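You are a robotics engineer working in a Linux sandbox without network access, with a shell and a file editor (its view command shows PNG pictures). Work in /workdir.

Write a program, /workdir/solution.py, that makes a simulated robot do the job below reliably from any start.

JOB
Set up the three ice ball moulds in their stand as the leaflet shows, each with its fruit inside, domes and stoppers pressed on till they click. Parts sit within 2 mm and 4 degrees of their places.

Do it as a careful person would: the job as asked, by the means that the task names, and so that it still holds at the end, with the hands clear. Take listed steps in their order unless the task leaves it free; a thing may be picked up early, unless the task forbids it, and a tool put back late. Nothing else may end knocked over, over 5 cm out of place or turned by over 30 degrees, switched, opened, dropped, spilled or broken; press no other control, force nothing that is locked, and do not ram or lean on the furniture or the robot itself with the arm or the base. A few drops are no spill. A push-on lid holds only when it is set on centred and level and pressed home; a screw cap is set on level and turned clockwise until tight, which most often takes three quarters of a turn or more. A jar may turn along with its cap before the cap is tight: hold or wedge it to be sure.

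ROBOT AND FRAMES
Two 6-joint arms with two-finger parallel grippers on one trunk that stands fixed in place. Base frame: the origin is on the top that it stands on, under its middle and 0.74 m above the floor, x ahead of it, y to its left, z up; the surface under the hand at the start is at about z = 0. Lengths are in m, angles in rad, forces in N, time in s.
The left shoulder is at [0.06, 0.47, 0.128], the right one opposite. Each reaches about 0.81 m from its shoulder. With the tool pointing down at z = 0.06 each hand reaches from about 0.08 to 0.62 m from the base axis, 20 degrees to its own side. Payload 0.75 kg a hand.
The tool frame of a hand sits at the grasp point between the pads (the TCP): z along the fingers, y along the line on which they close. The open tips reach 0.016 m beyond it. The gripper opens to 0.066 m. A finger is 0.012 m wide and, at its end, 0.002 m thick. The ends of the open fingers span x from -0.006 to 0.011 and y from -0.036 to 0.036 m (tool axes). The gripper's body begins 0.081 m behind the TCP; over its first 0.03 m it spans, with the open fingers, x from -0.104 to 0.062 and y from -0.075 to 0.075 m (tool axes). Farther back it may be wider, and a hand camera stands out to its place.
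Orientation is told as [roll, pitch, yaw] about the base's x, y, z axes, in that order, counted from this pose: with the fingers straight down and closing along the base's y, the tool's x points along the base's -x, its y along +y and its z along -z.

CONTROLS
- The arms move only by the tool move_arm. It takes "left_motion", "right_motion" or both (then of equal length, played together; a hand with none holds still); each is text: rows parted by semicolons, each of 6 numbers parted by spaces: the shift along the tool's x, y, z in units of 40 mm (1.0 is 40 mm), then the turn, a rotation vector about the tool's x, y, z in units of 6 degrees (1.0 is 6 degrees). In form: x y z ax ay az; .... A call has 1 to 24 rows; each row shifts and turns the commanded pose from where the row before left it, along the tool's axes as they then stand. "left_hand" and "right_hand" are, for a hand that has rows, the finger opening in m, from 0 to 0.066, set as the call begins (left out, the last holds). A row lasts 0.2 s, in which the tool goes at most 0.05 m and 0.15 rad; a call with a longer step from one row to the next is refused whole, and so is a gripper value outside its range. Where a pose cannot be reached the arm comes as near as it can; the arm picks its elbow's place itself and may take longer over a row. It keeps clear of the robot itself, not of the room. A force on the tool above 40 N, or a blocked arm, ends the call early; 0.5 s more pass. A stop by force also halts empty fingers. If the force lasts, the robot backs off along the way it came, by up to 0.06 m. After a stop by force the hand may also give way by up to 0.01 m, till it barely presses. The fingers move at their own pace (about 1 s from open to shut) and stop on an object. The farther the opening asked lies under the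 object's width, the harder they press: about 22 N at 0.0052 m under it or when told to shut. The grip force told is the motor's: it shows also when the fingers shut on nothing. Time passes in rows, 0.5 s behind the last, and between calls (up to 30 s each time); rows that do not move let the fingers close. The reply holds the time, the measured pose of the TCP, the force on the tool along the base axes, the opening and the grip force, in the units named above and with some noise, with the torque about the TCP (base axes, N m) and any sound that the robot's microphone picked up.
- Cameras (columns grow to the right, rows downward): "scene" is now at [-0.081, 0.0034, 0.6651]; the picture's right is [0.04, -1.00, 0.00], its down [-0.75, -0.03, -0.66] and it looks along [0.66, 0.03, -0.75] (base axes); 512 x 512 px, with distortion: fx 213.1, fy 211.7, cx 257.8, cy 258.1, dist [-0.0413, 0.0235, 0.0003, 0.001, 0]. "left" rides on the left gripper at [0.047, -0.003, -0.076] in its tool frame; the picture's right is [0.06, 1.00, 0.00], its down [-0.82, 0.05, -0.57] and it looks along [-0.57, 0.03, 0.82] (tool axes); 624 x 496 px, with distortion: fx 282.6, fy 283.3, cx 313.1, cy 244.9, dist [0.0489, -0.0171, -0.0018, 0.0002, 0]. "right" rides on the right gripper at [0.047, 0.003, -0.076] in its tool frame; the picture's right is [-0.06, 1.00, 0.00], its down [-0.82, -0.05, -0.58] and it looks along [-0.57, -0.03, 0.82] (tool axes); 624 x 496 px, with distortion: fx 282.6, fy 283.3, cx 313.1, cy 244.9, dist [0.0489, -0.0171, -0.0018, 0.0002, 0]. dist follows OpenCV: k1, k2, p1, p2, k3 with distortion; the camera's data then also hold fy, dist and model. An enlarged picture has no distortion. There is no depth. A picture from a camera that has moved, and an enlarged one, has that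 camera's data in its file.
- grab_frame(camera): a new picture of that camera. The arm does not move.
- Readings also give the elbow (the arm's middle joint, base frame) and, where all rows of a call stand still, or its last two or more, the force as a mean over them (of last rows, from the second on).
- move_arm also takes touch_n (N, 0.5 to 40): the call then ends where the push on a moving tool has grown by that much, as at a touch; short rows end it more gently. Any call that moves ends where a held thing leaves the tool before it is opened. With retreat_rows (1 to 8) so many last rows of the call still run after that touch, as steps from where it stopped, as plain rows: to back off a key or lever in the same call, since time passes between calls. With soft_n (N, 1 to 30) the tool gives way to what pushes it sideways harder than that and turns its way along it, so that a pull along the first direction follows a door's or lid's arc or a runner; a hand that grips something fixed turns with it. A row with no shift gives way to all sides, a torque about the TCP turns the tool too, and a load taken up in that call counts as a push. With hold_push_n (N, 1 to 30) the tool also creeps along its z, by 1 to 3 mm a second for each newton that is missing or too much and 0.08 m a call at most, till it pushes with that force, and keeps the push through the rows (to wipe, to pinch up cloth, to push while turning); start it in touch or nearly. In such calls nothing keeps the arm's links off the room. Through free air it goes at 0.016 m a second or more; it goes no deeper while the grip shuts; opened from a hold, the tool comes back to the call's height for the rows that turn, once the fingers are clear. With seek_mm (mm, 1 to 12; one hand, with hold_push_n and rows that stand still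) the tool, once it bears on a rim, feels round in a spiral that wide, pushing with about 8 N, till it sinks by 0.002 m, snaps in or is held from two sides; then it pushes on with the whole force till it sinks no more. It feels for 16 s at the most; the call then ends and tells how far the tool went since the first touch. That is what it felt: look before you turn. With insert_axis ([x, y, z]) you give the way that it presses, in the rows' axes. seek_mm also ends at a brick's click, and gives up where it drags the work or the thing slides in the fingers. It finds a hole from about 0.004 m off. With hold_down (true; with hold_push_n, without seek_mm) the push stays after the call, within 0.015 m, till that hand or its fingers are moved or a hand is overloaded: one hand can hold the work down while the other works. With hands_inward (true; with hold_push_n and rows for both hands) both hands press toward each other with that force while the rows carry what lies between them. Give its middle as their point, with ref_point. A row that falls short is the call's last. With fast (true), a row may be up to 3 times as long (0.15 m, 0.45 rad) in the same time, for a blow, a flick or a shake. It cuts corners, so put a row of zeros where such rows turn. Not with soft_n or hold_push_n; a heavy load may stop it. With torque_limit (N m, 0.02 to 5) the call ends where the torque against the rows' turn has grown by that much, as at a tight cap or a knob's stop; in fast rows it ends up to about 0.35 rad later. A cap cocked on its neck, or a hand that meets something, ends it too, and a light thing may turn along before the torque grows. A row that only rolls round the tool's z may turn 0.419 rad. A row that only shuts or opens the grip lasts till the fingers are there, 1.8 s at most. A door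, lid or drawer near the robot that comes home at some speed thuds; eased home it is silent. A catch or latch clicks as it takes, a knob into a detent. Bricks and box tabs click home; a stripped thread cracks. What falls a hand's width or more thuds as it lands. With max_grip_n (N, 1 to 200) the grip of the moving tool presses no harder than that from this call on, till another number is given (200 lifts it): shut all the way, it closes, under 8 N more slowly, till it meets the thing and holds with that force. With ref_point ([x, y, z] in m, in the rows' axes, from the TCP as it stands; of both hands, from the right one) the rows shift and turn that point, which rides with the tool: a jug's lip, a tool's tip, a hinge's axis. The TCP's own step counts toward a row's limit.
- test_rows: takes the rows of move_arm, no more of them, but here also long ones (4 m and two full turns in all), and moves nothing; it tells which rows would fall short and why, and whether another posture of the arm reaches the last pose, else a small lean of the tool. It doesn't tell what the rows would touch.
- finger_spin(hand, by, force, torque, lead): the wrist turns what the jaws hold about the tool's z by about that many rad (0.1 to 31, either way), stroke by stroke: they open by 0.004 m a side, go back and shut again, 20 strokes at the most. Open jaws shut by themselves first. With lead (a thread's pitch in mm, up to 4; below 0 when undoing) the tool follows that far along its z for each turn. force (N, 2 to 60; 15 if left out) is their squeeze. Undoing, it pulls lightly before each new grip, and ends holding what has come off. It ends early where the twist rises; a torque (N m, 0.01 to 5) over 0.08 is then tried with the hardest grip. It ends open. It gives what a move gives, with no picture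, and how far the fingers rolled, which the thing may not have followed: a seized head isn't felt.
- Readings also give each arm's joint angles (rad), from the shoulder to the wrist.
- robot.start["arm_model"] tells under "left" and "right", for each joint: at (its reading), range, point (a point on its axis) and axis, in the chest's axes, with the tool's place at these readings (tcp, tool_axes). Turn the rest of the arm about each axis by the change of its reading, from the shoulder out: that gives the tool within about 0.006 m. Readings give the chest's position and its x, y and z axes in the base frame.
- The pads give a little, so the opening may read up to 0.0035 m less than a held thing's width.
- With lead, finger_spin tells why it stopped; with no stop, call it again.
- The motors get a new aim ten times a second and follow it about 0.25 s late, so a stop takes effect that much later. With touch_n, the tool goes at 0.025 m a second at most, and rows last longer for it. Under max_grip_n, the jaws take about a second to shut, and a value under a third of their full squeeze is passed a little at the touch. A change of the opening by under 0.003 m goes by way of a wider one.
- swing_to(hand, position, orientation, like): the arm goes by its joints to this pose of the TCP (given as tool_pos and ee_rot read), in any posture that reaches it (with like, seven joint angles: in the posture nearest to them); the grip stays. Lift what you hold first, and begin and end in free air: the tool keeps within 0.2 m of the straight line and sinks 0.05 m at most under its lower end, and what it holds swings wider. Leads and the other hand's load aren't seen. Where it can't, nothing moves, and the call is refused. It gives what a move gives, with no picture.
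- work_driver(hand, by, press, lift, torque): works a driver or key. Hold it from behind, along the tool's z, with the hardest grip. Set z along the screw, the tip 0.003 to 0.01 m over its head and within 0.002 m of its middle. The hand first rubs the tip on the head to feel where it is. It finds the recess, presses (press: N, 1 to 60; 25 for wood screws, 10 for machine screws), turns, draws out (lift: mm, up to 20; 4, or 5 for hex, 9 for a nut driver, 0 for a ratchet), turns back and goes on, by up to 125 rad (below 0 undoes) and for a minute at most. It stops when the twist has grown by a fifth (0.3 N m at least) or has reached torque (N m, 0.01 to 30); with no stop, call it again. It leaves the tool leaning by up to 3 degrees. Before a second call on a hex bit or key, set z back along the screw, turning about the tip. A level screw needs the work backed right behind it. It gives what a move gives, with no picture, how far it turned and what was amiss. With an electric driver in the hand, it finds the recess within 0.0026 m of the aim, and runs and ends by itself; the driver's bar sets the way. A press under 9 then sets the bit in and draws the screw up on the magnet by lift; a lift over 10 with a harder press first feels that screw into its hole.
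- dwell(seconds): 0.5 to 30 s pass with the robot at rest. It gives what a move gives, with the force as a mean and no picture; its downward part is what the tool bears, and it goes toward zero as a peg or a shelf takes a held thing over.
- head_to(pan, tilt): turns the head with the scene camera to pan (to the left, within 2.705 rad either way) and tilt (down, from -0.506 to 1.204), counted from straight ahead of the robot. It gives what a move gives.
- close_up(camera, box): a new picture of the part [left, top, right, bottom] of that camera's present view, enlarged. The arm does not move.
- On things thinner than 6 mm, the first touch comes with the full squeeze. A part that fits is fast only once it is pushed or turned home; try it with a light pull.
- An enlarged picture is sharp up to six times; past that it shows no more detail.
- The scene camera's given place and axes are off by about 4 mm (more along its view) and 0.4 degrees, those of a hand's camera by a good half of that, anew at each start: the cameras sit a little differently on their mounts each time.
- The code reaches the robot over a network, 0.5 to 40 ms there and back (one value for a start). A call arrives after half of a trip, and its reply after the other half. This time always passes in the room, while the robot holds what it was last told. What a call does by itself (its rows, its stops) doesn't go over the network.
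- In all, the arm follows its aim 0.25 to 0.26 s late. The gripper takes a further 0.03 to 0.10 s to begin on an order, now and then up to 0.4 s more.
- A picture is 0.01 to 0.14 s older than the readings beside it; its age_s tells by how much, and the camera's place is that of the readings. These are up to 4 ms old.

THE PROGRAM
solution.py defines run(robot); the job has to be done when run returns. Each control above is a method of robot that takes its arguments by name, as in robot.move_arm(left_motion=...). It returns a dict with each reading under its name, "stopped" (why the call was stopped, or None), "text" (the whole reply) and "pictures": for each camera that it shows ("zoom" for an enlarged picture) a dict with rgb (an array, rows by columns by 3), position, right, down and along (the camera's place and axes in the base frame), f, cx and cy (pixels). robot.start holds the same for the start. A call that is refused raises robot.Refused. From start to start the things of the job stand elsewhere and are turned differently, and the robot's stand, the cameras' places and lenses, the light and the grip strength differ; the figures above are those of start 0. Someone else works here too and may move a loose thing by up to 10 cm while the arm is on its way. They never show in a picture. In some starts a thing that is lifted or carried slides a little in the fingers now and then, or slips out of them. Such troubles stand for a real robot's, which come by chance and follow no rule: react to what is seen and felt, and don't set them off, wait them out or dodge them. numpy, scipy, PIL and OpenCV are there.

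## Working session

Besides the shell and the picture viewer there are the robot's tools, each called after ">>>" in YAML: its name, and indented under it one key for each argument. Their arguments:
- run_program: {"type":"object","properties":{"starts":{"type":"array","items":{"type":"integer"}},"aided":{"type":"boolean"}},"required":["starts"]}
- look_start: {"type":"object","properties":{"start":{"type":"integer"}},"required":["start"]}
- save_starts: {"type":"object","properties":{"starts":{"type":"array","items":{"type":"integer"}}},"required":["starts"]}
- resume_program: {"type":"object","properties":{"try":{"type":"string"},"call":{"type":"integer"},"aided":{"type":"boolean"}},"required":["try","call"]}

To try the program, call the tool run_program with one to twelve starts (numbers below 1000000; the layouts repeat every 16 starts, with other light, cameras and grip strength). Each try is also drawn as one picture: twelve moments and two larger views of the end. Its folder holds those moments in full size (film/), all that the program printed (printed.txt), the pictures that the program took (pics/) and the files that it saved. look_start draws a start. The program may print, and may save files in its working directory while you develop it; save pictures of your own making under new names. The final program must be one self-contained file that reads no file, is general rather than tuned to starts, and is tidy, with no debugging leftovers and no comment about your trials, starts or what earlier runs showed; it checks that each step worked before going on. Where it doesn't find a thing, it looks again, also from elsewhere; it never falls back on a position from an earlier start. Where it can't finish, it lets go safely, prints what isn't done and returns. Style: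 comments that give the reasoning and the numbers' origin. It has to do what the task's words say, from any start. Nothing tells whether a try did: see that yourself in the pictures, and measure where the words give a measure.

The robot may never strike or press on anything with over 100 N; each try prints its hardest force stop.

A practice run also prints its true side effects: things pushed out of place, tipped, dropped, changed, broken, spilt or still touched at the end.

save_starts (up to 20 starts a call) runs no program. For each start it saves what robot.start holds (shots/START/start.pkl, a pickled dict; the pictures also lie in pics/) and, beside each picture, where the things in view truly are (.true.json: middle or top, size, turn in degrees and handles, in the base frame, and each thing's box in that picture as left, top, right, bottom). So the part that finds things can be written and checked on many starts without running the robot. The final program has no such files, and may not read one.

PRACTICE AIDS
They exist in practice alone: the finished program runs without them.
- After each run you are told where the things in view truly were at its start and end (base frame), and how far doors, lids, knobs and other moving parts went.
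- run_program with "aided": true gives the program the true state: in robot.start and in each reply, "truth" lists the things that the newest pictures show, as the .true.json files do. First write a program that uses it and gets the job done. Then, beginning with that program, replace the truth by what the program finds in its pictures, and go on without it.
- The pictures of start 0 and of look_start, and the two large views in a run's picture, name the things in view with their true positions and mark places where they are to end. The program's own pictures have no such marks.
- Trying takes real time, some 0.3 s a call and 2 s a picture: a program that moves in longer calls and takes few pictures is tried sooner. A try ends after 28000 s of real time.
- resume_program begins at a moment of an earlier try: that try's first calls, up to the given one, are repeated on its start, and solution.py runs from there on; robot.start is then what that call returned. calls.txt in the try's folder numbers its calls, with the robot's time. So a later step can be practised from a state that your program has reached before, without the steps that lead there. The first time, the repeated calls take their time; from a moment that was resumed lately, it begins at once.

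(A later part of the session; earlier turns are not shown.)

```bash
cd /workdir; ls; ls dev dev/src; wc -l dev/src/*.py; cat dev/src/a_base.py dev/src/b_vision.py
```

```text
dev
pics
runs
shots
solution.py
start0
view
dev:
__pycache__
c1.py
cal1.pkl
cal2.pkl
cat.py
collect.py
data.py
ed.py
f1.py
f2.py
f3.py
f4.py
g1.py
g2.py
g3.py
g4.py
geo.py
h1.py
h2.py
h3.py
h4.py
h5.py
h6.py
h7.py
h8.py
h9.py
harness.py
k1.py
kin.py
l.py
lib.py
live.py
looks_017_start0.pkl
mont.py
r1.py
s1.py
s2.py
sm.py
snap
src
src_017
surv.py
x1.json
x1.py
x2.py
x3.py
x4.py
x5.py
x6.py

dev/src:
a_base.py
b_vision.py
b_vision2.py
c_arm.py
d_bench.py
e_hand.py
f_plan.py
g_job.py
    87 dev/src/a_base.py
   326 dev/src/b_vision.py
   381 dev/src/b_vision2.py
   200 dev/src/c_arm.py
   354 dev/src/d_bench.py
   117 dev/src/e_hand.py
   238 dev/src/f_plan.py
   398 dev/src/g_job.py
  2101 total
import collections
import contextlib
import copy
import itertools

import cv2
import numpy as np
from scipy.optimize import least_squares
from scipy.spatial.transform import Rotation

MM = 0.001
DEG = np.pi / 180
UP = np.array([0.0, 0.0, 1.0])
TOOL_DOWN = np.diag([-1.0, 1.0, -1.0])    # the tool's axes at roll = pitch = yaw = 0


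class Trouble(Exception):
    """A step did not work; the caller looks again and retries."""


# ---------------------------------------------------------------- poses (4 x 4, base frame)

def unit(vector):
    vector = np.asarray(vector, float)
    return vector / np.maximum(np.linalg.norm(vector, axis=-1, keepdims=True), 1e-12)


def turn(rotation_vector):
    return cv2.Rodrigues(np.asarray(rotation_vector, float))[0]


def turn_vector(rotation):
    return Rotation.from_matrix(rotation).as_rotvec()


def pose_of(position=(0, 0, 0), rotation=np.eye(3)):
    pose = np.eye(4)
    pose[:3, :3], pose[:3, 3] = rotation, position
    return pose


def inverse(pose):
    return pose_of(-pose[:3, :3].T @ pose[:3, 3], pose[:3, :3].T)


def apply(pose, points):
    return np.asarray(points) @ pose[:3, :3].T + pose[:3, 3]


def shifted(pose, shift):
    return pose_of(pose[:3, 3] + shift, pose[:3, :3])


def angle_between(a, b):
    return np.arctan2(np.linalg.norm(np.cross(a, b)), np.dot(a, b))


def turn_onto(a, b):
    """The shortest rotation that takes direction a to direction b."""
    normal = np.cross(a, b)
    if np.linalg.norm(normal) < 1e-9:
        normal = np.cross(a, [0.6, 0.8, 0.1])
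    return turn(unit(normal) * angle_between(a, b))


def gap_between(a, b):
    """Distance and angle between two poses."""
    return np.linalg.norm(a[:3, 3] - b[:3, 3]), np.linalg.norm(turn_vector(a[:3, :3].T @ b[:3, :3]))


def blend(a, b, share):
    rotation = a[:3, :3] @ turn(share * turn_vector(a[:3, :3].T @ b[:3, :3]))
    return pose_of(a[:3, 3] + share * (b[:3, 3] - a[:3, 3]), rotation)


def heading(azimuth):
    return np.array([np.cos(azimuth), np.sin(azimuth), 0.0])


def circle(count):
    """Points on the unit circle about z."""
    angles = np.arange(count) * 2 * np.pi / count
    return np.c_[np.cos(angles), np.sin(angles), np.zeros(count)]


def wrapped(angle):
    return (angle + np.pi) % (2 * np.pi) - np.pi

# ---------------------------------------------------------------- pictures

def ramp(values, low, high):
    return np.clip((values - low) / (high - low), 0, 1)


def sample(image, pixels):
    """The image's values at pixels of any shape (..., 2), interpolated."""
    flat = pixels.reshape(-1, pixels.shape[-2], 2).astype(np.float32)
    values = cv2.remap(image, flat[..., 0], flat[..., 1], cv2.INTER_LINEAR, borderMode=cv2.BORDER_REPLICATE)
    return values.reshape(pixels.shape[:-1] + image.shape[2:])


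def camera_pose(picture):
    axes = np.column_stack([picture["right"], picture["down"], picture["along"]])
    return pose_of(picture["position"], Rotation.from_matrix(axes).as_matrix())


class Lens:
    """A pinhole camera at a pose (x right, y down, z along the view)."""

    def __init__(self, picture, pose):
        self.pose, self.focal = pose, picture["f"]
        self.centre = np.array([picture["cx"], picture["cy"]])
        self.size = np.array(np.shape(picture["rgb"])[1::-1])

    @property
    def eye(self):
        return self.pose[:3, 3]

    def project(self, points):
        local = (np.asarray(points) - self.eye) @ self.pose[:3, :3]
        return local[..., :2] / np.maximum(local[..., 2:], 0.005) * self.focal + self.centre

    def rays(self, pixels):
        flat = (np.asarray(pixels, float) - self.centre) / self.focal
        return unit(np.concatenate([flat, np.ones_like(flat[..., :1])], axis=-1)) @ self.pose[:3, :3].T

    def on_level(self, pixels, height):
        rays = self.rays(pixels)
        return self.eye + rays * (height - self.eye[2]) / np.minimum(rays[..., 2:], -0.05)

    def scale(self, point):
        """Pixels per metre at a point."""
        return self.focal / max((point - self.eye) @ self.pose[:3, 2], 0.02)

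    def box_around(self, points):
        pixels = self.project(points)
        corners = np.clip([pixels.min(axis=0), pixels.max(axis=0)], 0, self.size)
        return [int(value) for value in corners.ravel()]


class View(Lens):
    """An enlarged picture (these have no distortion), with what is derived from it."""

    def __init__(self, picture, pose):
        super().__init__(picture, pose)
        self.rgb = cv2.GaussianBlur(np.asarray(picture["rgb"], np.float32), (0, 0), 0.8)
        self.hidden = self.blank()        # pixels that show the fingers or the thing they hold
        self.hidden[:2] = self.hidden[-2:] = self.hidden[:, :2] = self.hidden[:, -2:] = 1
        self.cues = {}

    def in_frame(self, frame):
        """The same picture, for things whose poses are told in that frame."""
        view = copy.copy(self)
        view.pose = inverse(frame) @ self.pose
        return view

    def blank(self):
        return np.zeros(self.rgb.shape[:2], np.uint8)

    def cover(self, hulls, grow=0):
        """The mask of convex bodies, each given by points in the base frame."""
        mask = self.blank()
        for points in hulls:
            pixels = np.clip(self.project(points), -4000, 4000)
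            cv2.fillConvexPoly(mask, cv2.convexHull(np.round(pixels * 8).astype(np.int32)), 1, shift=3)
        return cv2.dilate(mask, np.ones((2 * grow + 1,) * 2)) if grow else mask

    def cue(self, name):
        """An image that is higher, by about 1, on things of that sort than around them."""
        if name not in self.cues:
            self.cues[name] = self.make_cue(name).astype(np.float32)
        return self.cues[name]

    def make_cue(self, name):
        # Ratios of the channels hardly change with shade and exposure. Wood has a redness of
        # about 0.25 and a yellowness of 0.35; pink 0.7 and -0.3; blue -0.45 for both; teal -0.9 and 0.
        red, green, blue = np.moveaxis(np.log(self.rgb + 12), 2, 0)
        redness, yellowness = red - green, green - blue
        if name == "blue":
            return ramp(-redness - 2 * yellowness, -0.2, 0.6) * ramp(redness, 0.4, 0.15)
        if name == "pink":
            return ramp(redness - 1.5 * yellowness, 0.05, 0.5) * ramp(redness, -0.05, 0.12)
        if name == "teal":
            return ramp(-redness, -0.05, 0.45)
        if name == "red":
            return ramp(redness, 0.4, 0.9)
        if name == "yellow":
            return 4 * yellowness
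        if name == "grey":
            return 4 * (blue - red)
        return {"bright": 6, "dark": -2}[name] * np.log(self.rgb.mean(axis=2) + 12)

    def patches(self, colour, reach):
        """The mask of what has a silicone part's colour (pink takes in the cherry too)."""
        if colour == "pink":
            return (self.cue("pink") > 0.6).astype(np.uint8)
        hue, saturation, value = np.moveaxis(cv2.cvtColor(self.rgb, cv2.COLOR_RGB2HSV), 2, 0)
        low, high = (199, 255) if colour == "blue" else (135, 199)
        sure = ((hue >= low) & (hue < high) & (saturation * value > 0.22 * (value + 30))).astype(np.uint8)
        # A wall seen at a glancing angle mirrors the wood and turns greyish.
        near = cv2.distanceTransform(1 - sure, cv2.DIST_L2, 3) < reach
        return sure | (near & (self.cue(colour) > 0.3) & (saturation < 0.35))


# ---------------------------------------------------------------- shapes

class Edges:
    """Points on a body's visible edges, in its frame, with a step `across` each edge.

    The cue, if any, falls in that direction. Edges that are not `bold` have close neighbours, and
    are looked for only when the pose is nearly right.
    """

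    def __init__(self, points, tangents, across=None, cue=None, bold=False, text=0):
        self.points, self.tangents, self.across = points, tangents, across
        self.cue, self.bold, self.text = cue, bold, text

    def only(self, keep):
        across = None if self.across is None else self.across[keep]
        return Edges(self.points[keep], self.tangents[keep], across, self.cue, self.bold, self.text)

    def moved(self, pose):
        across = None if self.across is None else self.across @ pose[:3, :3].T
        return Edges(apply(pose, self.points), self.tangents @ pose[:3, :3].T, across,
                     self.cue, self.bold, self.text)


class Solid:
    """A body of revolution about z, from its profile: (radius, height) in mm, foot first.

    `creases` names the corners of the profile that show as lines. A flat face catches more light
    than the wall beside it: 1 means that it gets darker outward there, -1 inward, 0 either way.
    """

    GRID = 0.1 * MM

    def __init__(self, profile, creases):
        self.profile = np.array(profile, float) * MM
        self.radius, self.height = self.profile.max(axis=0)
        self.middle = UP * self.height / 2
        rings = [r * circle(32) + z * UP for r, z in self.profile]
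        self.hulls = [np.vstack(pair) for pair, rise in zip(zip(rings, rings[1:]), np.diff(self.profile[:, 1]))
                      if rise > 0]
        spokes = [circle(int(np.clip(self.profile[k, 0] / (0.45 * MM), 20, 56))) for k in creases]
        self.crease_points = np.vstack([self.profile[k, 0] * out + self.profile[k, 1] * UP
                                        for k, out in zip(creases, spokes)])
        self.crease_tangents = np.cross(UP, np.vstack(spokes))
        self.crease_shade = np.vstack([sense * out for sense, out in zip(creases.values(), spokes)])
        # The cross-section, a little shrunk, tells whether a line of sight passes through the body.
        half = np.zeros((600, 400), np.uint8)
        cv2.fillPoly(half, [np.round(self.profile / self.GRID).astype(np.int32)], 1)
        self.section = cv2.erode(np.hstack([half[:, :0:-1], half]), np.ones((5, 5)), borderValue=0)[:, 399:]

    def blocks(self, points, directions, distances):
        """Whether the lines from the points along the directions meet the body."""
        along = points[:, None] + directions[:, None] * distances[None, :, None]
        row = np.clip(along[..., 2] / self.GRID, 0, 599).astype(int)
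        column = np.clip(np.hypot(along[..., 0], along[..., 1]) / self.GRID, 0, 399).astype(int)
        return self.section[row, column].any(axis=1)

    def grazed(self, eye):
        """Points where the view grazes the smooth flanks, and the tangents there."""
        points, tangents = [np.zeros((0, 3))], [np.zeros((0, 3))]
        distance, azimuth = np.hypot(eye[0], eye[1]), np.arctan2(eye[1], eye[0])
        for foot, run in zip(self.profile, np.diff(self.profile, axis=0)):
            length = np.linalg.norm(run)
            if run[1] <= 0 or length < 2.5 * MM:
                continue
            cosine = (run[1] * foot[0] - run[0] * (foot[1] - eye[2])) / (run[1] * distance + 1e-12)
            if abs(cosine) < 1:
                count = int(length / (1.5 * MM))
                spots = foot + run * (np.arange(count)[:, None] + 0.5) / count
                for out in (heading(azimuth + np.arccos(cosine)), heading(azimuth - np.arccos(cosine))):
                    points.append(spots[:, :1] * out + spots[:, 1:] * UP)
                    tangents.append(np.tile(unit(run[0] * out + run[1] * UP), (count, 1)))
        return np.vstack(points), np.vstack(tangents)

    def edges(self, eye, cue):
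        """The outline, with the cue falling across it, and the edges within it, as seen from eye."""
        points, tangents = self.grazed(eye)
        shade = np.vstack([np.zeros_like(points), self.crease_shade])
        points, tangents = np.vstack([points, self.crease_points]), np.vstack([tangents, self.crease_tangents])
        size = 2.3 * max(self.radius, self.height / 2)
        seen = ~self.blocks(points, unit(eye - points), np.linspace(0.4 * MM, size, 70))
        points, tangents, shade = points[seen], tangents[seen], shade[seen]
        sight = unit(points - eye)
        across = unit(np.cross(sight, tangents))
        depths = np.linspace(-size, size, 121)
        ahead, behind = (self.blocks(points + sign * 0.9 * MM * across, sight, depths) for sign in (1, -1))
        across[ahead] *= -1
        return [Edges(points, tangents, across, cue, bold=True).only(ahead != behind),
                Edges(points, tangents, shade, "bright", bold=True).only(ahead & behind & shade.any(axis=1)),
                Edges(points, tangents).only(ahead & behind & ~shade.any(axis=1))]

    def placed(self, pose):
        return [apply(pose, hull) for hull in self.hulls]


class Ball:
    """A fruit; like a Solid, its frame sits at its foot."""

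    def __init__(self, diameter):
        self.radius, self.height = diameter * MM / 2, diameter * MM
        self.middle = UP * self.radius
        self.shell = np.vstack([np.cos(rise) * circle(20) + np.sin(rise) * UP
                                for rise in np.linspace(-1.4, 1.4, 11)]) * self.radius + self.middle

    def edges(self, eye, cue):
        frame = turn_onto(UP, eye - self.middle)
        out, sine = circle(40) @ frame.T, self.radius / np.linalg.norm(eye - self.middle)
        points = self.middle + self.radius * (out * np.sqrt(max(0, 1 - sine ** 2)) + frame[:, 2] * sine)
        return [Edges(points, np.cross(frame[:, 2], out), out, cue, bold=True)]

    def placed(self, pose):
        return [apply(pose, self.shell)]


# The parts' sizes were measured in close pictures of them.
CUP = Solid([(0, 0), (27, 0), (28.5, 1.5), (28.5, 36), (26.6, 36), (25, 34.4), (25, 28), (24, 28),
             (22.2, 18.8), (17, 11), (9.2, 5.8), (0, 4)], creases={1: 1, 2: 0, 3: 1, 4: -1})
DOME = Solid([(0, 26), (17, 17), (22.8, 0), (24.3, 1.5), (24.3, 7), (28.5, 7), (28.5, 16), (23.5, 16),
              (21.4, 20.2), (18.7, 23.5), (15.2, 26.1), (11, 28), (11, 41), (6.2, 41), (5.2, 40),
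              (5.2, 27), (0, 27)], creases={2: -1, 3: 0, 5: 1, 6: 1, 7: -1, 12: 1, 14: -1})
STOPPER = Solid([(0, 0), (3.9, 0), (4.9, 1), (4.9, 8.8), (8.8, 8.8), (8.8, 20.8), (7.6, 23), (0, 23)],
                creases={1: 1, 2: 0, 4: 1, 5: 0, 6: 1})


# ---------------------------------------------------------------- fitting shapes to pictures

def locate_edges(view, pose, edges, reach):
    """Search up to `reach` pixels across each edge point for the picture's edge.

    Returns the points in sight, their normals in the picture, the pixels found, and how
    convincing each is, from 0 to 1.
    """
    placed = edges.moved(pose)
    pixels = view.project(placed.points)
    inside = ((pixels > 0) & (pixels < view.size - 1)).all(axis=1)
    inside[inside] = view.hidden[pixels[inside, 1].astype(int), pixels[inside, 0].astype(int)] == 0
    if not inside.any():
        return np.zeros((0, 3)), np.zeros((0, 2)), np.zeros((0, 2)), np.zeros(0)
    placed, pixels = placed.only(inside), pixels[inside]
    along = unit(view.project(placed.points + 0.1 * MM * placed.tangents) - pixels)
    normals = along[:, ::-1] * [1, -1]
    steps = np.arange(-reach - 3, reach + 4.0)
    if edges.cue:
        outward = view.project(placed.points + 0.1 * MM * placed.across) - pixels
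        normals *= np.where((outward * normals).sum(axis=1) < 0, -1, 1)[:, None]
    lines = pixels[:, None] + normals[:, None] * steps[:, None]
    colours = (sample(view.rgb, lines + along[:, None]) + sample(view.rgb, lines - along[:, None])) / 2
    slopes = np.linalg.norm(colours[:, 2:] - colours[:, :-2], axis=2)
    strength = slopes[:, 2:-2] / (colours[:, 3:-3].mean(axis=2) + 60)
    strength = strength / (strength + 0.08)
    strength *= (slopes[:, 2:-2] >= slopes[:, 1:-3]) & (slopes[:, 2:-2] >= slopes[:, 3:-1])
    if edges.cue:
        cue = view.cue(edges.cue)
        if edges.text:                    # fill in the letters, which would pass for a label's edge
            letter = int(np.clip(edges.text * view.scale(placed.points[0]), 1, 15)) * 2 + 1
            cue = cv2.morphologyEx(cue, cv2.MORPH_CLOSE, np.ones((letter, letter)))
        levels = sample(cue, lines)
        strength *= np.clip(2 * (levels[:, :-6] - levels[:, 6:]), 0.3 if reach < 4 else 0, 1)
    strength *= sample(view.hidden, lines[:, 3:-3]) == 0
    rows = np.arange(len(pixels))
    best = np.argmax(strength * np.exp(-0.6 * (steps[3:-3] / reach) ** 2), axis=1)
    before, peak, after = (slopes[rows, best + k] for k in (1, 2, 3))
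    offsets = steps[best + 3] + np.clip(0.5 * (after - before) / np.maximum(2 * peak - before - after, 1e-6), -1, 1)
    return edges.points[inside], normals, pixels + normals * offsets[:, None], ramp(strength[rows, best], 0.15, 0.6)


def refine(view, pose, edges_of, pivot, spread, reaches, prior=None):
    """Move a body until its edges lie on the picture's.

    edges_of(eye) gives the edges seen from a point of the body's frame. `spread` holds the
    deviations to be expected from the prior pose: of the pivot's place along the base axes, and
    of the turn about them. Returns the pose and the information (inverse covariance) on it.
    """
    prior = pose if prior is None else prior
    stiffness = 1 / np.square(spread)
    information = np.diag(stiffness)
    for reach in reaches:
        groups = [edges for edges in edges_of(apply(inverse(pose), view.eye)) if edges.bold or reach <= 6]
        points, normals, found, trust = map(np.concatenate, zip(*(
            locate_edges(view, pose, edges, reach) for edges in groups)))
        for narrow in (1.0, 0.6, 0.4):
            world, centre = apply(pose, points), apply(pose, pivot)
            local = (world - view.eye) @ view.pose[:3, :3]
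            misses = ((found - view.project(world)) * normals).sum(axis=1)
            pull = np.c_[normals, -(normals * local[:, :2]).sum(axis=1) / local[:, 2]]
            pull = (pull * view.focal / local[:, 2:]) @ view.pose[:3, :3].T
            slopes = np.c_[pull, np.cross(world - centre, pull)]
            # Neighbouring points err alike, so each counts as if it were a pixel or two off.
            weights = trust / (1 + (misses / (narrow * reach * 0.7)) ** 2) ** 2 / max(1.0, reach / 4) ** 2
            drift = np.r_[centre - apply(prior, pivot), turn_vector(pose[:3, :3] @ prior[:3, :3].T)]
            information = slopes.T @ (slopes * weights[:, None]) + np.diag(stiffness)
            step = np.linalg.solve(information, slopes.T @ (weights * misses) - stiffness * drift)
            rotation = turn(step[3:]) @ pose[:3, :3]
            pose = pose_of(centre + step[:3] - rotation @ pivot, rotation)
    return pose, information


def support(view, pose, edges, within=1.0):
    """For each edge point in sight, how well the picture bears it out, from 0 to 1."""
    points, normals, found, trust = locate_edges(view, pose, edges, 3)
    misses = ((found - view.project(apply(pose, points))) * normals).sum(axis=1)
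    return trust * np.exp(-0.5 * (misses / within) ** 2)


def narrowing(reach):
    """Search widths from `reach` pixels down to 2."""
    widths = [int(np.clip(reach, 3, 40))]
    while widths[-1] > 3:
        widths.append(max(3, int(widths[-1] * 0.62)))
    return widths + [2, 2]
```

```bash
cd /workdir; cat dev/src/b_vision2.py
```

```text
# ---------------------------------------------------------------- the stand

# The leaflet: from the robot's left, blue takes the cherry, pink the melon ball, teal the grape.
COLOURS = ("blue", "pink", "teal")
# The stand's frame lies on the table under its middle, with x pointing away from the labels.
SOCKETS = {colour: np.array([5, y, 10]) * MM for colour, y in zip(COLOURS, (76, 0, -76))}
PLATE_HALF, PLATE_TOP = np.array([46.5, 115.5]) * MM, 10 * MM
RING = Solid([(28.9, 0), (32.45, 0), (32.45, 14), (29.9, 14), (28.9, 13), (28.9, 0)], creases={2: 1, 4: -1})
Body = collections.namedtuple("Body", "solid colour pose")         # its pose is in the stand's frame
RINGS = [Body(RING, None, pose_of(socket)) for socket in SOCKETS.values()]
LABEL_HALF = np.array([7, 28]) * MM


def label_middle(colour):
    return np.array([-37 * MM, SOCKETS[colour][1], 10.4 * MM])


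def rectangle(middle, half):
    return middle + np.array([[1, 1, 0], [-1, 1, 0], [-1, -1, 0], [1, -1, 0]]) * [half[0], half[1], 0]


def polygon_edges(corners, spacing, **kind):
    """The edges of a level polygon whose corners run anticlockwise."""
    points, tangents = [], []
    for start, end in zip(corners, np.roll(corners, -1, axis=0)):
        count = int(np.linalg.norm(end - start) / spacing)
        points.append(start + (end - start) * np.linspace(0, 1, count + 2)[1:-1, None])
        tangents.append(np.tile(unit(end - start), (count, 1)))
    points, tangents = np.vstack(points), np.vstack(tangents)
    return Edges(points, tangents, np.cross(tangents, UP), **kind)


def unblocked(points, eye, bodies):
    """Which of the points no body hides from the eye."""
    clear = np.ones(len(points), bool)
    for body in bodies:
        local = apply(inverse(body.pose), points)
        near = clear & (np.hypot(local[:, 0], local[:, 1]) < 0.09)
        sight = unit(apply(inverse(body.pose), eye) - local[near])
        clear[near] = ~body.solid.blocks(local[near], sight, np.arange(0, 0.1, 1.5 * MM))
    return clear


def stand_edges(eye, mounted):
    """The edges of the stand, and of the bodies mounted in it."""
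    groups = [(None, polygon_edges(rectangle(label_middle(colour), LABEL_HALF), 2.2 * MM,
                                   cue=colour, bold=True, text=1.6 * MM)) for colour in COLOURS]
    plate = polygon_edges(rectangle(np.zeros(3), PLATE_HALF), 9 * MM, cue="grey")
    # The plate is bevelled: its outline is the upper bevel on the far sides, the lower on the near.
    turned_away = ((eye - plate.points) * plate.across).sum(axis=1) < 0
    plate.points[:, 2] = np.where(turned_away, 8.7 * MM, 2.2 * MM)
    groups.append((None, plate))
    out = circle(40)
    for ring in RINGS:
        # A ring's top is brighter than its walls and the shade at their feet.
        outer, inner = (apply(ring.pose, (r * out + z * UP) * MM) for r, z in ((32.55, 14), (29, 12.5)))
        wall_in_sight = (unit(inner - eye) * out).sum(axis=1) > 0.12
        groups += [(ring, Edges(outer, np.cross(UP, out), out, "bright")),
                   (ring, Edges(inner, np.cross(UP, out), -out, "bright").only(wall_in_sight))]
    for body in mounted:
        groups += [(body, edges.moved(body.pose)) for edges in body.solid.edges(apply(inverse(body.pose), eye), body.colour)]
    return [edges.only(unblocked(edges.points, eye, [body for body in RINGS + mounted if body is not owner]))
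            for owner, edges in groups]


def fit_stand(view, guess, mounted, spread, reach):
    """The stand's pose near a guess, the information on it, and how well the picture bears it out."""
    groups = stand_edges(apply(inverse(guess), view.eye), mounted)
    pivot = label_middle("pink")
    widths = narrowing(reach * view.scale(guess[:3, 3]))
    rough, _ = refine(view, guess, lambda eye: groups, pivot, spread, [width for width in widths if width > 4])
    groups = stand_edges(apply(inverse(rough), view.eye), mounted)
    fits = []
    # The labels lie on one line, which leaves the turn about it to the finer edges: try several.
    for rock in np.array([0, -1, 1]) * min(spread[4], 3 * DEG):
        start = rough @ pose_of(pivot, turn([0, rock, 0])) @ pose_of(-pivot)
        pose, information = refine(view, start, lambda eye: groups, pivot, spread, (5, 4, 3, 2, 2), guess)
        borne = np.concatenate([support(view, pose, edges) for edges in groups])
        fits.append((pose, information, borne.sum() / (len(borne) + 30)))
    return max(fits, key=lambda fit: fit[2])


def fit_stand_widely(view, guess, mounted):
    """The stand's pose, and the fit's quality, where the camera may be some degrees and centimetres off."""
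    fits = []
    for shift in np.vstack([np.zeros(3), 0.018 * circle(6), 0.036 * circle(10)]):
        pose, _, _ = fit_stand(view, shifted(guess, shift), mounted, [0.012] * 3 + [0.06] * 3, 0.018)
        pose, _, quality = fit_stand(view, pose, mounted, [0.006] * 3 + [0.03] * 3, 0.005)
        fits.append((pose, quality))
        if quality > 0.55:
            break
    return max(fits, key=lambda fit: fit[1])


# ---------------------------------------------------------------- the fingers

# One finger in the tool frame, with y counted outward from its pad: the corners of the tip, and
# the lines that run back from them (measured in the hand cameras' pictures).
TIP_FRONT, TIP_BACK = np.array([8.0, 0.3, 16]) * MM, np.array([-1.75, 0, 16]) * MM
BACK_LINE, OUTER_LINE = np.array([-20.45, 5.7, -56]) * MM, np.array([5.8, 15, -31]) * MM
TIPS = np.array([3, 0, 16]) * MM                     # the point between the fingertips


def both_fingers(points, opening):
    points = np.asarray(points) + [0, opening / 2, 0]
    return points, points * [1, -1, 1]


def finger_hulls(opening):
    return both_fingers([TIP_FRONT, TIP_BACK, TIP_BACK + 1.3 * BACK_LINE, TIP_FRONT + 1.3 * OUTER_LINE,
                         np.array([14, 60, -45]) * MM, np.array([-20, 60, -55]) * MM], opening)


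def finger_edges(opening):
    lines = [(np.array([7.5, 0, 16]) * MM, np.array([-9.25, 0, 0]) * MM, [0, -1, 0], np.linspace(0.2, 0.8, 8)),
             (TIP_BACK, BACK_LINE, [0, -1, 0], np.linspace(0.05, 0.9, 25)),
             (np.array([8.3, 0.6, 16]) * MM, OUTER_LINE, [1, 0, 1], np.linspace(0.05, 0.9, 25))]
    points = np.vstack([start + run * shares[:, None] for start, run, _, shares in lines])
    tangents = np.vstack([np.tile(unit(run), (len(shares), 1)) for _, run, _, shares in lines])
    across = np.vstack([np.tile(unit(out), (len(shares), 1)) for _, _, out, shares in lines])
    return Edges(np.vstack(both_fingers(points, opening)), np.vstack(both_fingers(tangents, 0)),
                 np.vstack(both_fingers(across, 0)), "dark", bold=True)


# ---------------------------------------------------------------- loose parts

FRUITS = {"blue": ("cherry", 22), "pink": ("melon ball", 24), "teal": ("grape", 20)}       # diameters, mm
SHAPES = {"cup": CUP, "dome": DOME, "stopper": STOPPER}
BOARD_TOP = 11 * MM


def axes_at(tilt, count):
    return [np.sin(tilt * DEG) * out + np.cos(tilt * DEG) * UP for out in circle(count)]


# How a part may come to rest: standing, leaning on a board's edge, on its side, or on its head.
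LEANING = axes_at(13, 6) + axes_at(24, 10)
RESTING_AXES = {"cup": [UP] + LEANING + axes_at(90, 10) + [-UP],
                "dome": [UP] + LEANING + axes_at(85, 8) + axes_at(125, 8) + [-UP],
                "stopper": [UP] + axes_at(90, 18) + [-UP]}
# The areas that their outlines can have, seen from any side (square metres).
AREAS = {"cup": (1500e-6, 5200e-6), "dome": (1100e-6, 4200e-6), "stopper": (130e-6, 620e-6)}


class Part:
    """One of the twelve things to be set up."""

    def __init__(self, kind, colour):
        self.kind, self.colour = kind, colour
        if kind == "fruit":
            self.name, self.shape = FRUITS[colour][0], Ball(FRUITS[colour][1])
            self.cue = "red" if self.name == "cherry" else "yellow"
        else:
            self.name, self.shape, self.cue = f"{colour} {kind}", SHAPES[kind], colour
        self.pose = None                  # where it lies, if that is known
        self.lost_at = None               # where it last left sight or the hand
        self.missed_at = []               # where a hand's camera has looked for it in vain
        self.grasps = []                  # the tool's poses in the tries so far
        self.grip = None                  # how it is to be taken, or is held
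        self.clicked = False              # whether it has snapped home
        self.doubted = False              # whether it has had to be checked again once in place

    @property
    def middle(self):
        return apply(self.pose, self.shape.middle)

    def edges(self, eye):
        return self.shape.edges(eye, self.cue)

    def borne_out(self, view, pose):
        """Support of the outline, and of the edges within it."""
        outline, *inner = [support(view, pose, edges) for edges in self.edges(apply(inverse(pose), view.eye))]
        return outline, np.concatenate(inner + [np.zeros(0)])


def lowest(shape, pose):
    return min(hull[:, 2].min() for hull in shape.placed(pose))


def centroid(mask):
    moments = cv2.moments(mask, True)
    return np.array([moments["m10"], moments["m01"]]) / max(moments["m00"], 1)


def overlap(a, b):
    return np.count_nonzero(a & b) / max(np.count_nonzero(a | b), 1)


def blobs(view, mask):
    """Each connected patch of the mask, holes filled."""
    mask = cv2.morphologyEx(mask & ~view.hidden, cv2.MORPH_OPEN, np.ones((3, 3)))
    for contour in cv2.findContours(mask, cv2.RETR_EXTERNAL, cv2.CHAIN_APPROX_SIMPLE)[0]:
        if cv2.contourArea(contour) > 40:
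            yield cv2.drawContours(view.blank(), [contour], 0, 1, -1) & ~view.hidden


def lumps(blob, size):
    """The thickest parts of a blob, each cut to that radius: parts of one colour may touch in the view."""
    depth = cv2.distanceTransform(blob, cv2.DIST_L2, 5)
    for _ in range(3):
        _, deepest, _, centre = cv2.minMaxLoc(depth)
        if deepest > 0.4 * size:
            yield blob & cv2.circle(np.zeros_like(blob), centre, int(size), 1, -1)
            cv2.circle(depth, centre, int(max(size, 1.3 * deepest)), 0, -1)


def true_area(view, blob, height):
    """The blob's area square to the line of sight, if it is at that height."""
    pixel = centroid(blob)
    return np.count_nonzero(blob) * (view.rays(pixel) @ view.pose[:3, 2]) / view.scale(view.on_level(pixel, height)) ** 2


def is_cherry(view, blob):
    """A cherry is a deeper red than the pink silicone, without its bluish tinge."""
    core = cv2.erode(blob, np.ones((3, 3)))
    red, green, blue = np.median(np.log(view.rgb[(core if core.any() else blob) > 0] + 12), axis=0)
    return (red - green) + 2 * (green - blue) > 0.8


def judge_part(view, blob, part, pose, floor):
    """About 1.3 where the part in this pose explains the blob well, under 1 where it does not."""
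    outline, inner = part.borne_out(view, pose)
    unlikely = (0.1 * (pose[2, 2] < 0.7 and part.kind != "stopper")          # knocked over
                + 15 * max(0, abs(lowest(part.shape, pose) - floor) - 0.012))      # sunk in or afloat
    return (overlap(view.cover(part.shape.placed(pose)) & ~view.hidden, blob) - unlikely
            + 0.3 * outline.sum() / (len(outline) + 1) + 0.5 * (inner - 0.3).sum() / (len(outline) + 20))


def fit_part(view, blob, part, floor, depth_spread):
    """The pose, resting at about the floor's height, in which the part explains the blob best, as (score, pose)."""
    shape, middle, starts = part.shape, centroid(blob), []
    for axis in RESTING_AXES[part.kind]:
        pose = pose_of(rotation=turn_onto(UP, axis))
        pose = shifted(pose, UP * (floor - lowest(shape, pose)))
        centre = apply(pose, shape.middle)
        pose = shifted(pose, view.on_level(middle, centre[2]) - centre)
        seen_at = centroid(view.cover(shape.placed(pose)) & ~view.hidden)
        pose = shifted(pose, view.on_level(middle, centre[2]) - view.on_level(seen_at, centre[2]))
        starts.append((overlap(view.cover(shape.placed(pose)) & ~view.hidden, blob) + 0.1 * (axis[2] > 0.7), pose))
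    starts.sort(key=lambda start: -start[0])
    size = shape.radius * view.scale(starts[0][1][:3, 3])
    # First each pose is only shifted, which cannot go far astray; the best may then turn too.
    fits = []
    for _, pose in [start for start in starts if start[0] > starts[0][0] - 0.2][:20]:
        groups = part.edges(apply(inverse(pose), view.eye))
        pose, _ = refine(view, pose, lambda eye: groups, shape.middle, [0.015, 0.015, depth_spread] + [0.2 * DEG] * 3,
                         narrowing(0.15 * size + 3)[:-2])
        fits.append((judge_part(view, blob, part, pose, floor), pose))
    for _, pose in sorted(fits, key=lambda fit: -fit[0])[:4]:
        # A stopper can stand only straight.
        tilt = 3 * DEG if abs(pose[2, 2]) > 0.9 and part.kind == "stopper" else 12 * DEG
        pose, _ = refine(view, pose, part.edges, shape.middle, [0.015, 0.015, depth_spread, tilt, tilt, 15 * DEG],
                         [int(0.1 * size) + 4] + narrowing(0.1 * size + 3))
        fits.append((judge_part(view, blob, part, pose, floor), pose))
    return max(fits, key=lambda fit: fit[0])


def fit_fruit(view, pixel, part, floor, depth_spread):
    """The fruit fitted near a pixel, as (score, pose); the score is low where it is not this fruit."""
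    ball = part.shape
    pose = pose_of(view.on_level(pixel, ball.radius + floor) - ball.middle)
    size = ball.radius * view.scale(pose[:3, 3])
    pose, _ = refine(view, pose, part.edges, ball.middle, [0.01, 0.01, depth_spread] + [DEG] * 3,
                     narrowing(0.4 * size + 2))
    return judge_fruit(view, pose, part), pose


def judge_fruit(view, pose, part, by_hue=True):
    """From 0 to 1, how well the picture shows the fruit there. In a cup, its hue takes on the cup's."""
    disc = view.cover(part.shape.placed(pose))
    rim = max(3, int(0.2 * part.shape.radius * view.scale(pose[:3, 3])))
    inside = cv2.erode(disc, np.ones((rim, rim))) & ~view.hidden
    around = cv2.dilate(disc, np.ones((3 * rim, 3 * rim))) & ~cv2.dilate(disc, np.ones((rim, rim))) & ~view.hidden
    if np.count_nonzero(inside) < 20 or np.count_nonzero(around) < 10:
        return 0.0
    cue = view.cue(part.cue)
    # Its brighter half may be glare, but the cue must be high all over the rest, which rules out
    # the boards' hollow rings and the wood's grain.
    glare = view.rgb[inside > 0, 1] > np.median(view.rgb[inside > 0, 1])
    filled = ramp(np.percentile(cue[inside > 0][~glare], 20) - np.median(cue[around > 0]), 0.1, 0.6)
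    redness = np.percentile(np.log((view.rgb[inside > 0, 0] + 12) / (view.rgb[inside > 0, 1] + 12)), 85)
    hue_fits = {"cherry": ramp(redness, 0.7, 1.0) * is_cherry(view, inside), "melon ball": ramp(redness, 0.0, 0.2),
                "grape": ramp(redness, 0.3, 0.1)}[part.name] if by_hue else 1
    outline = part.borne_out(view, pose)[0]
    return float(filled * hue_fits * outline.sum() / max(len(outline), 20))


def fruit_spots(view, part, size):
    """Pixels where the fruit's cue stands out in a spot of about that radius, best first."""
    cue = view.cue(part.cue)
    spot = cv2.GaussianBlur(cue, (0, 0), 0.45 * size) - cv2.GaussianBlur(cue, (0, 0), 1.2 * size)
    peaks = (spot >= cv2.dilate(spot, np.ones((int(size) * 2 + 1,) * 2))) & (spot > 0.15) & (view.hidden == 0)
    rows, columns = np.nonzero(peaks)
    return np.c_[columns, rows][np.argsort(-spot[rows, columns])]


def sightings(view, part, floors_at, depth_spread, focus):
    """All convincing fits of the part, as (score, part, pose).

    floors_at(place) gives the heights at which it may rest there, none where it isn't looked for.
    `focus` is a point at about its distance.
    """
    fits = []
    if part.kind == "fruit":
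        spots = fruit_spots(view, part, part.shape.radius * view.scale(focus))
        spots = [(spot, floors_at(view.on_level(spot, 15 * MM))) for spot in spots]
        for spot, floors in [(spot, floors) for spot, floors in spots if floors][:8]:
            fits.append(fit_fruit(view, spot, part, floors[0], depth_spread))
        return [(score, part, pose) for score, pose in fits if score > 0.3]
    least, most = AREAS[part.kind]
    size = 1.05 * np.hypot(part.shape.radius, part.shape.height / 2)

    def fitted(blob):
        return [fit_part(view, blob, part, floor, depth_spread) for floor in floors_at(view.on_level(centroid(blob), 20 * MM))
                if least < true_area(view, blob, floor + 15 * MM) < most]

    for blob in blobs(view, view.patches(part.colour, 0.008 * view.scale(focus))):
        area = true_area(view, blob, 20 * MM)
        if not (part.colour == "pink" and area < 700e-6 and is_cherry(view, blob)):
            whole = fitted(blob)
            fits += whole
            if max((score for score, _ in whole), default=0) < 1.15 and 1.5 * least < area < 2.5 * most:
                for lump in lumps(blob, size * view.scale(view.on_level(centroid(blob), 20 * MM))):
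                    fits += [(score - 0.05, pose) for score, pose in fitted(lump)]
    return [(score, part, pose) for score, pose in fits if score > 0.9]


def hole_depth(view, dome_pose):
    """How much darker a dome's hole is than its neck's top: 0 where it is stopped, 0.5 and more if open."""
    hole, top = (np.median(sample(view.rgb.max(axis=2), view.project(apply(dome_pose, r * circle(24) + DOME.height * UP))))
                 for r in (2.5 * MM, 8.5 * MM))
    return 1 - hole / (top + 1)


def fit_on_seat(view, part, seat, mounted):
    """The pose of a part that sits in its seat or lies askew on it, or None; all in the stand's frame."""
    if part.kind == "fruit":
        pose, _ = refine(view, seat, part.edges, part.shape.middle, [0.004, 0.004, 0.002] + [DEG] * 3, narrowing(14))
        dbg('   fruit', judge_fruit(view, pose, part, by_hue=False))  #DBG
        return pose if judge_fruit(view, pose, part, by_hue=False) > 0.2 else None
    alike = [body for body in mounted if body.colour == part.colour]
    if part.kind == "stopper":
        # It hardly shows against its dome, but it covers the hole. Unpressed, it stands a little proud.
        dbg('   hole', hole_depth(view, alike[-1].pose))  #DBG
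        return shifted(seat, 3.5 * MM * UP) if hole_depth(view, alike[-1].pose) < 0.35 else None
    backdrop = view.cover([hull for body in alike for hull in body.solid.placed(body.pose)])
    backdrop = cv2.erode(backdrop, np.ones((3, 3)))
    coloured = view.patches(part.colour, 0.008 * view.scale(seat[:3, 3]))

    def edges_at(pose):
        """Against a mould of its own colour, its outline shows only by light and shade."""
        eye = apply(inverse(pose), view.eye)
        outline, *inner = [edges.only(unblocked(apply(pose, edges.points), view.eye, RINGS)) for edges in part.edges(eye)]
        merges = sample(backdrop, view.project(apply(pose, outline.points))) > 0
        return [outline.only(~merges), Edges(outline.points, outline.tangents).only(merges)] + inner

    def score(pose):
        outline, *rest = [support(view, pose, edges, 1.5) for edges in edges_at(pose)]
        rest, body = np.concatenate(rest), view.cover(part.shape.placed(pose))
        inside = cv2.erode(body, np.ones((5, 5))) & ~view.hidden
        stray = 1 - np.count_nonzero(inside & coloured) / max(np.count_nonzero(inside), 1)
        whole = ramp(stray, 0.45, 0.25) if part.kind == "cup" else ramp(hole_depth(view, pose), 0.2, 0.4) * ramp(stray, 0.2, 0.08)
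        return whole * (0.6 * outline.sum() / (len(outline) + 5) + 0.4 * rest.sum() / (len(rest) + 5))

    reaches, fits = narrowing(4 * MM * view.scale(seat[:3, 3])), []
    # Askew, it has one edge up on the rim, or stands on the rim some way off.
    cocked = [shifted(seat, 7 * MM * UP) @ pose_of(rotation=turn_onto(UP, axis)) for axis in axes_at(16, 8)]
    aside = [shifted(seat, ring * 7 * MM * out + 5 * MM * UP) for ring in (1, 2, 3) for out in circle(6 * ring)]
    for start in [seat] + cocked + aside:
        groups = edges_at(start)
        pose, _ = refine(view, start, lambda eye: groups, part.shape.middle, [0.004] * 3 + [6 * DEG] * 3, reaches[:-2])
        groups = edges_at(pose)
        pose, _ = refine(view, pose, lambda eye: groups, part.shape.middle, [0.004] * 3 + [6 * DEG] * 3, (4, 3, 2))
        fits.append((score(pose), pose))
        if fits[0][0] > 0.6 and np.less(gap_between(fits[0][1], seat), (3 * MM, 4 * DEG)).all():
            break
    quality, pose = max(fits, key=lambda fit: fit[0])
    dbg('   on seat', fits[0][0], quality)  #DBG
    return pose if quality > 0.4 else None
```

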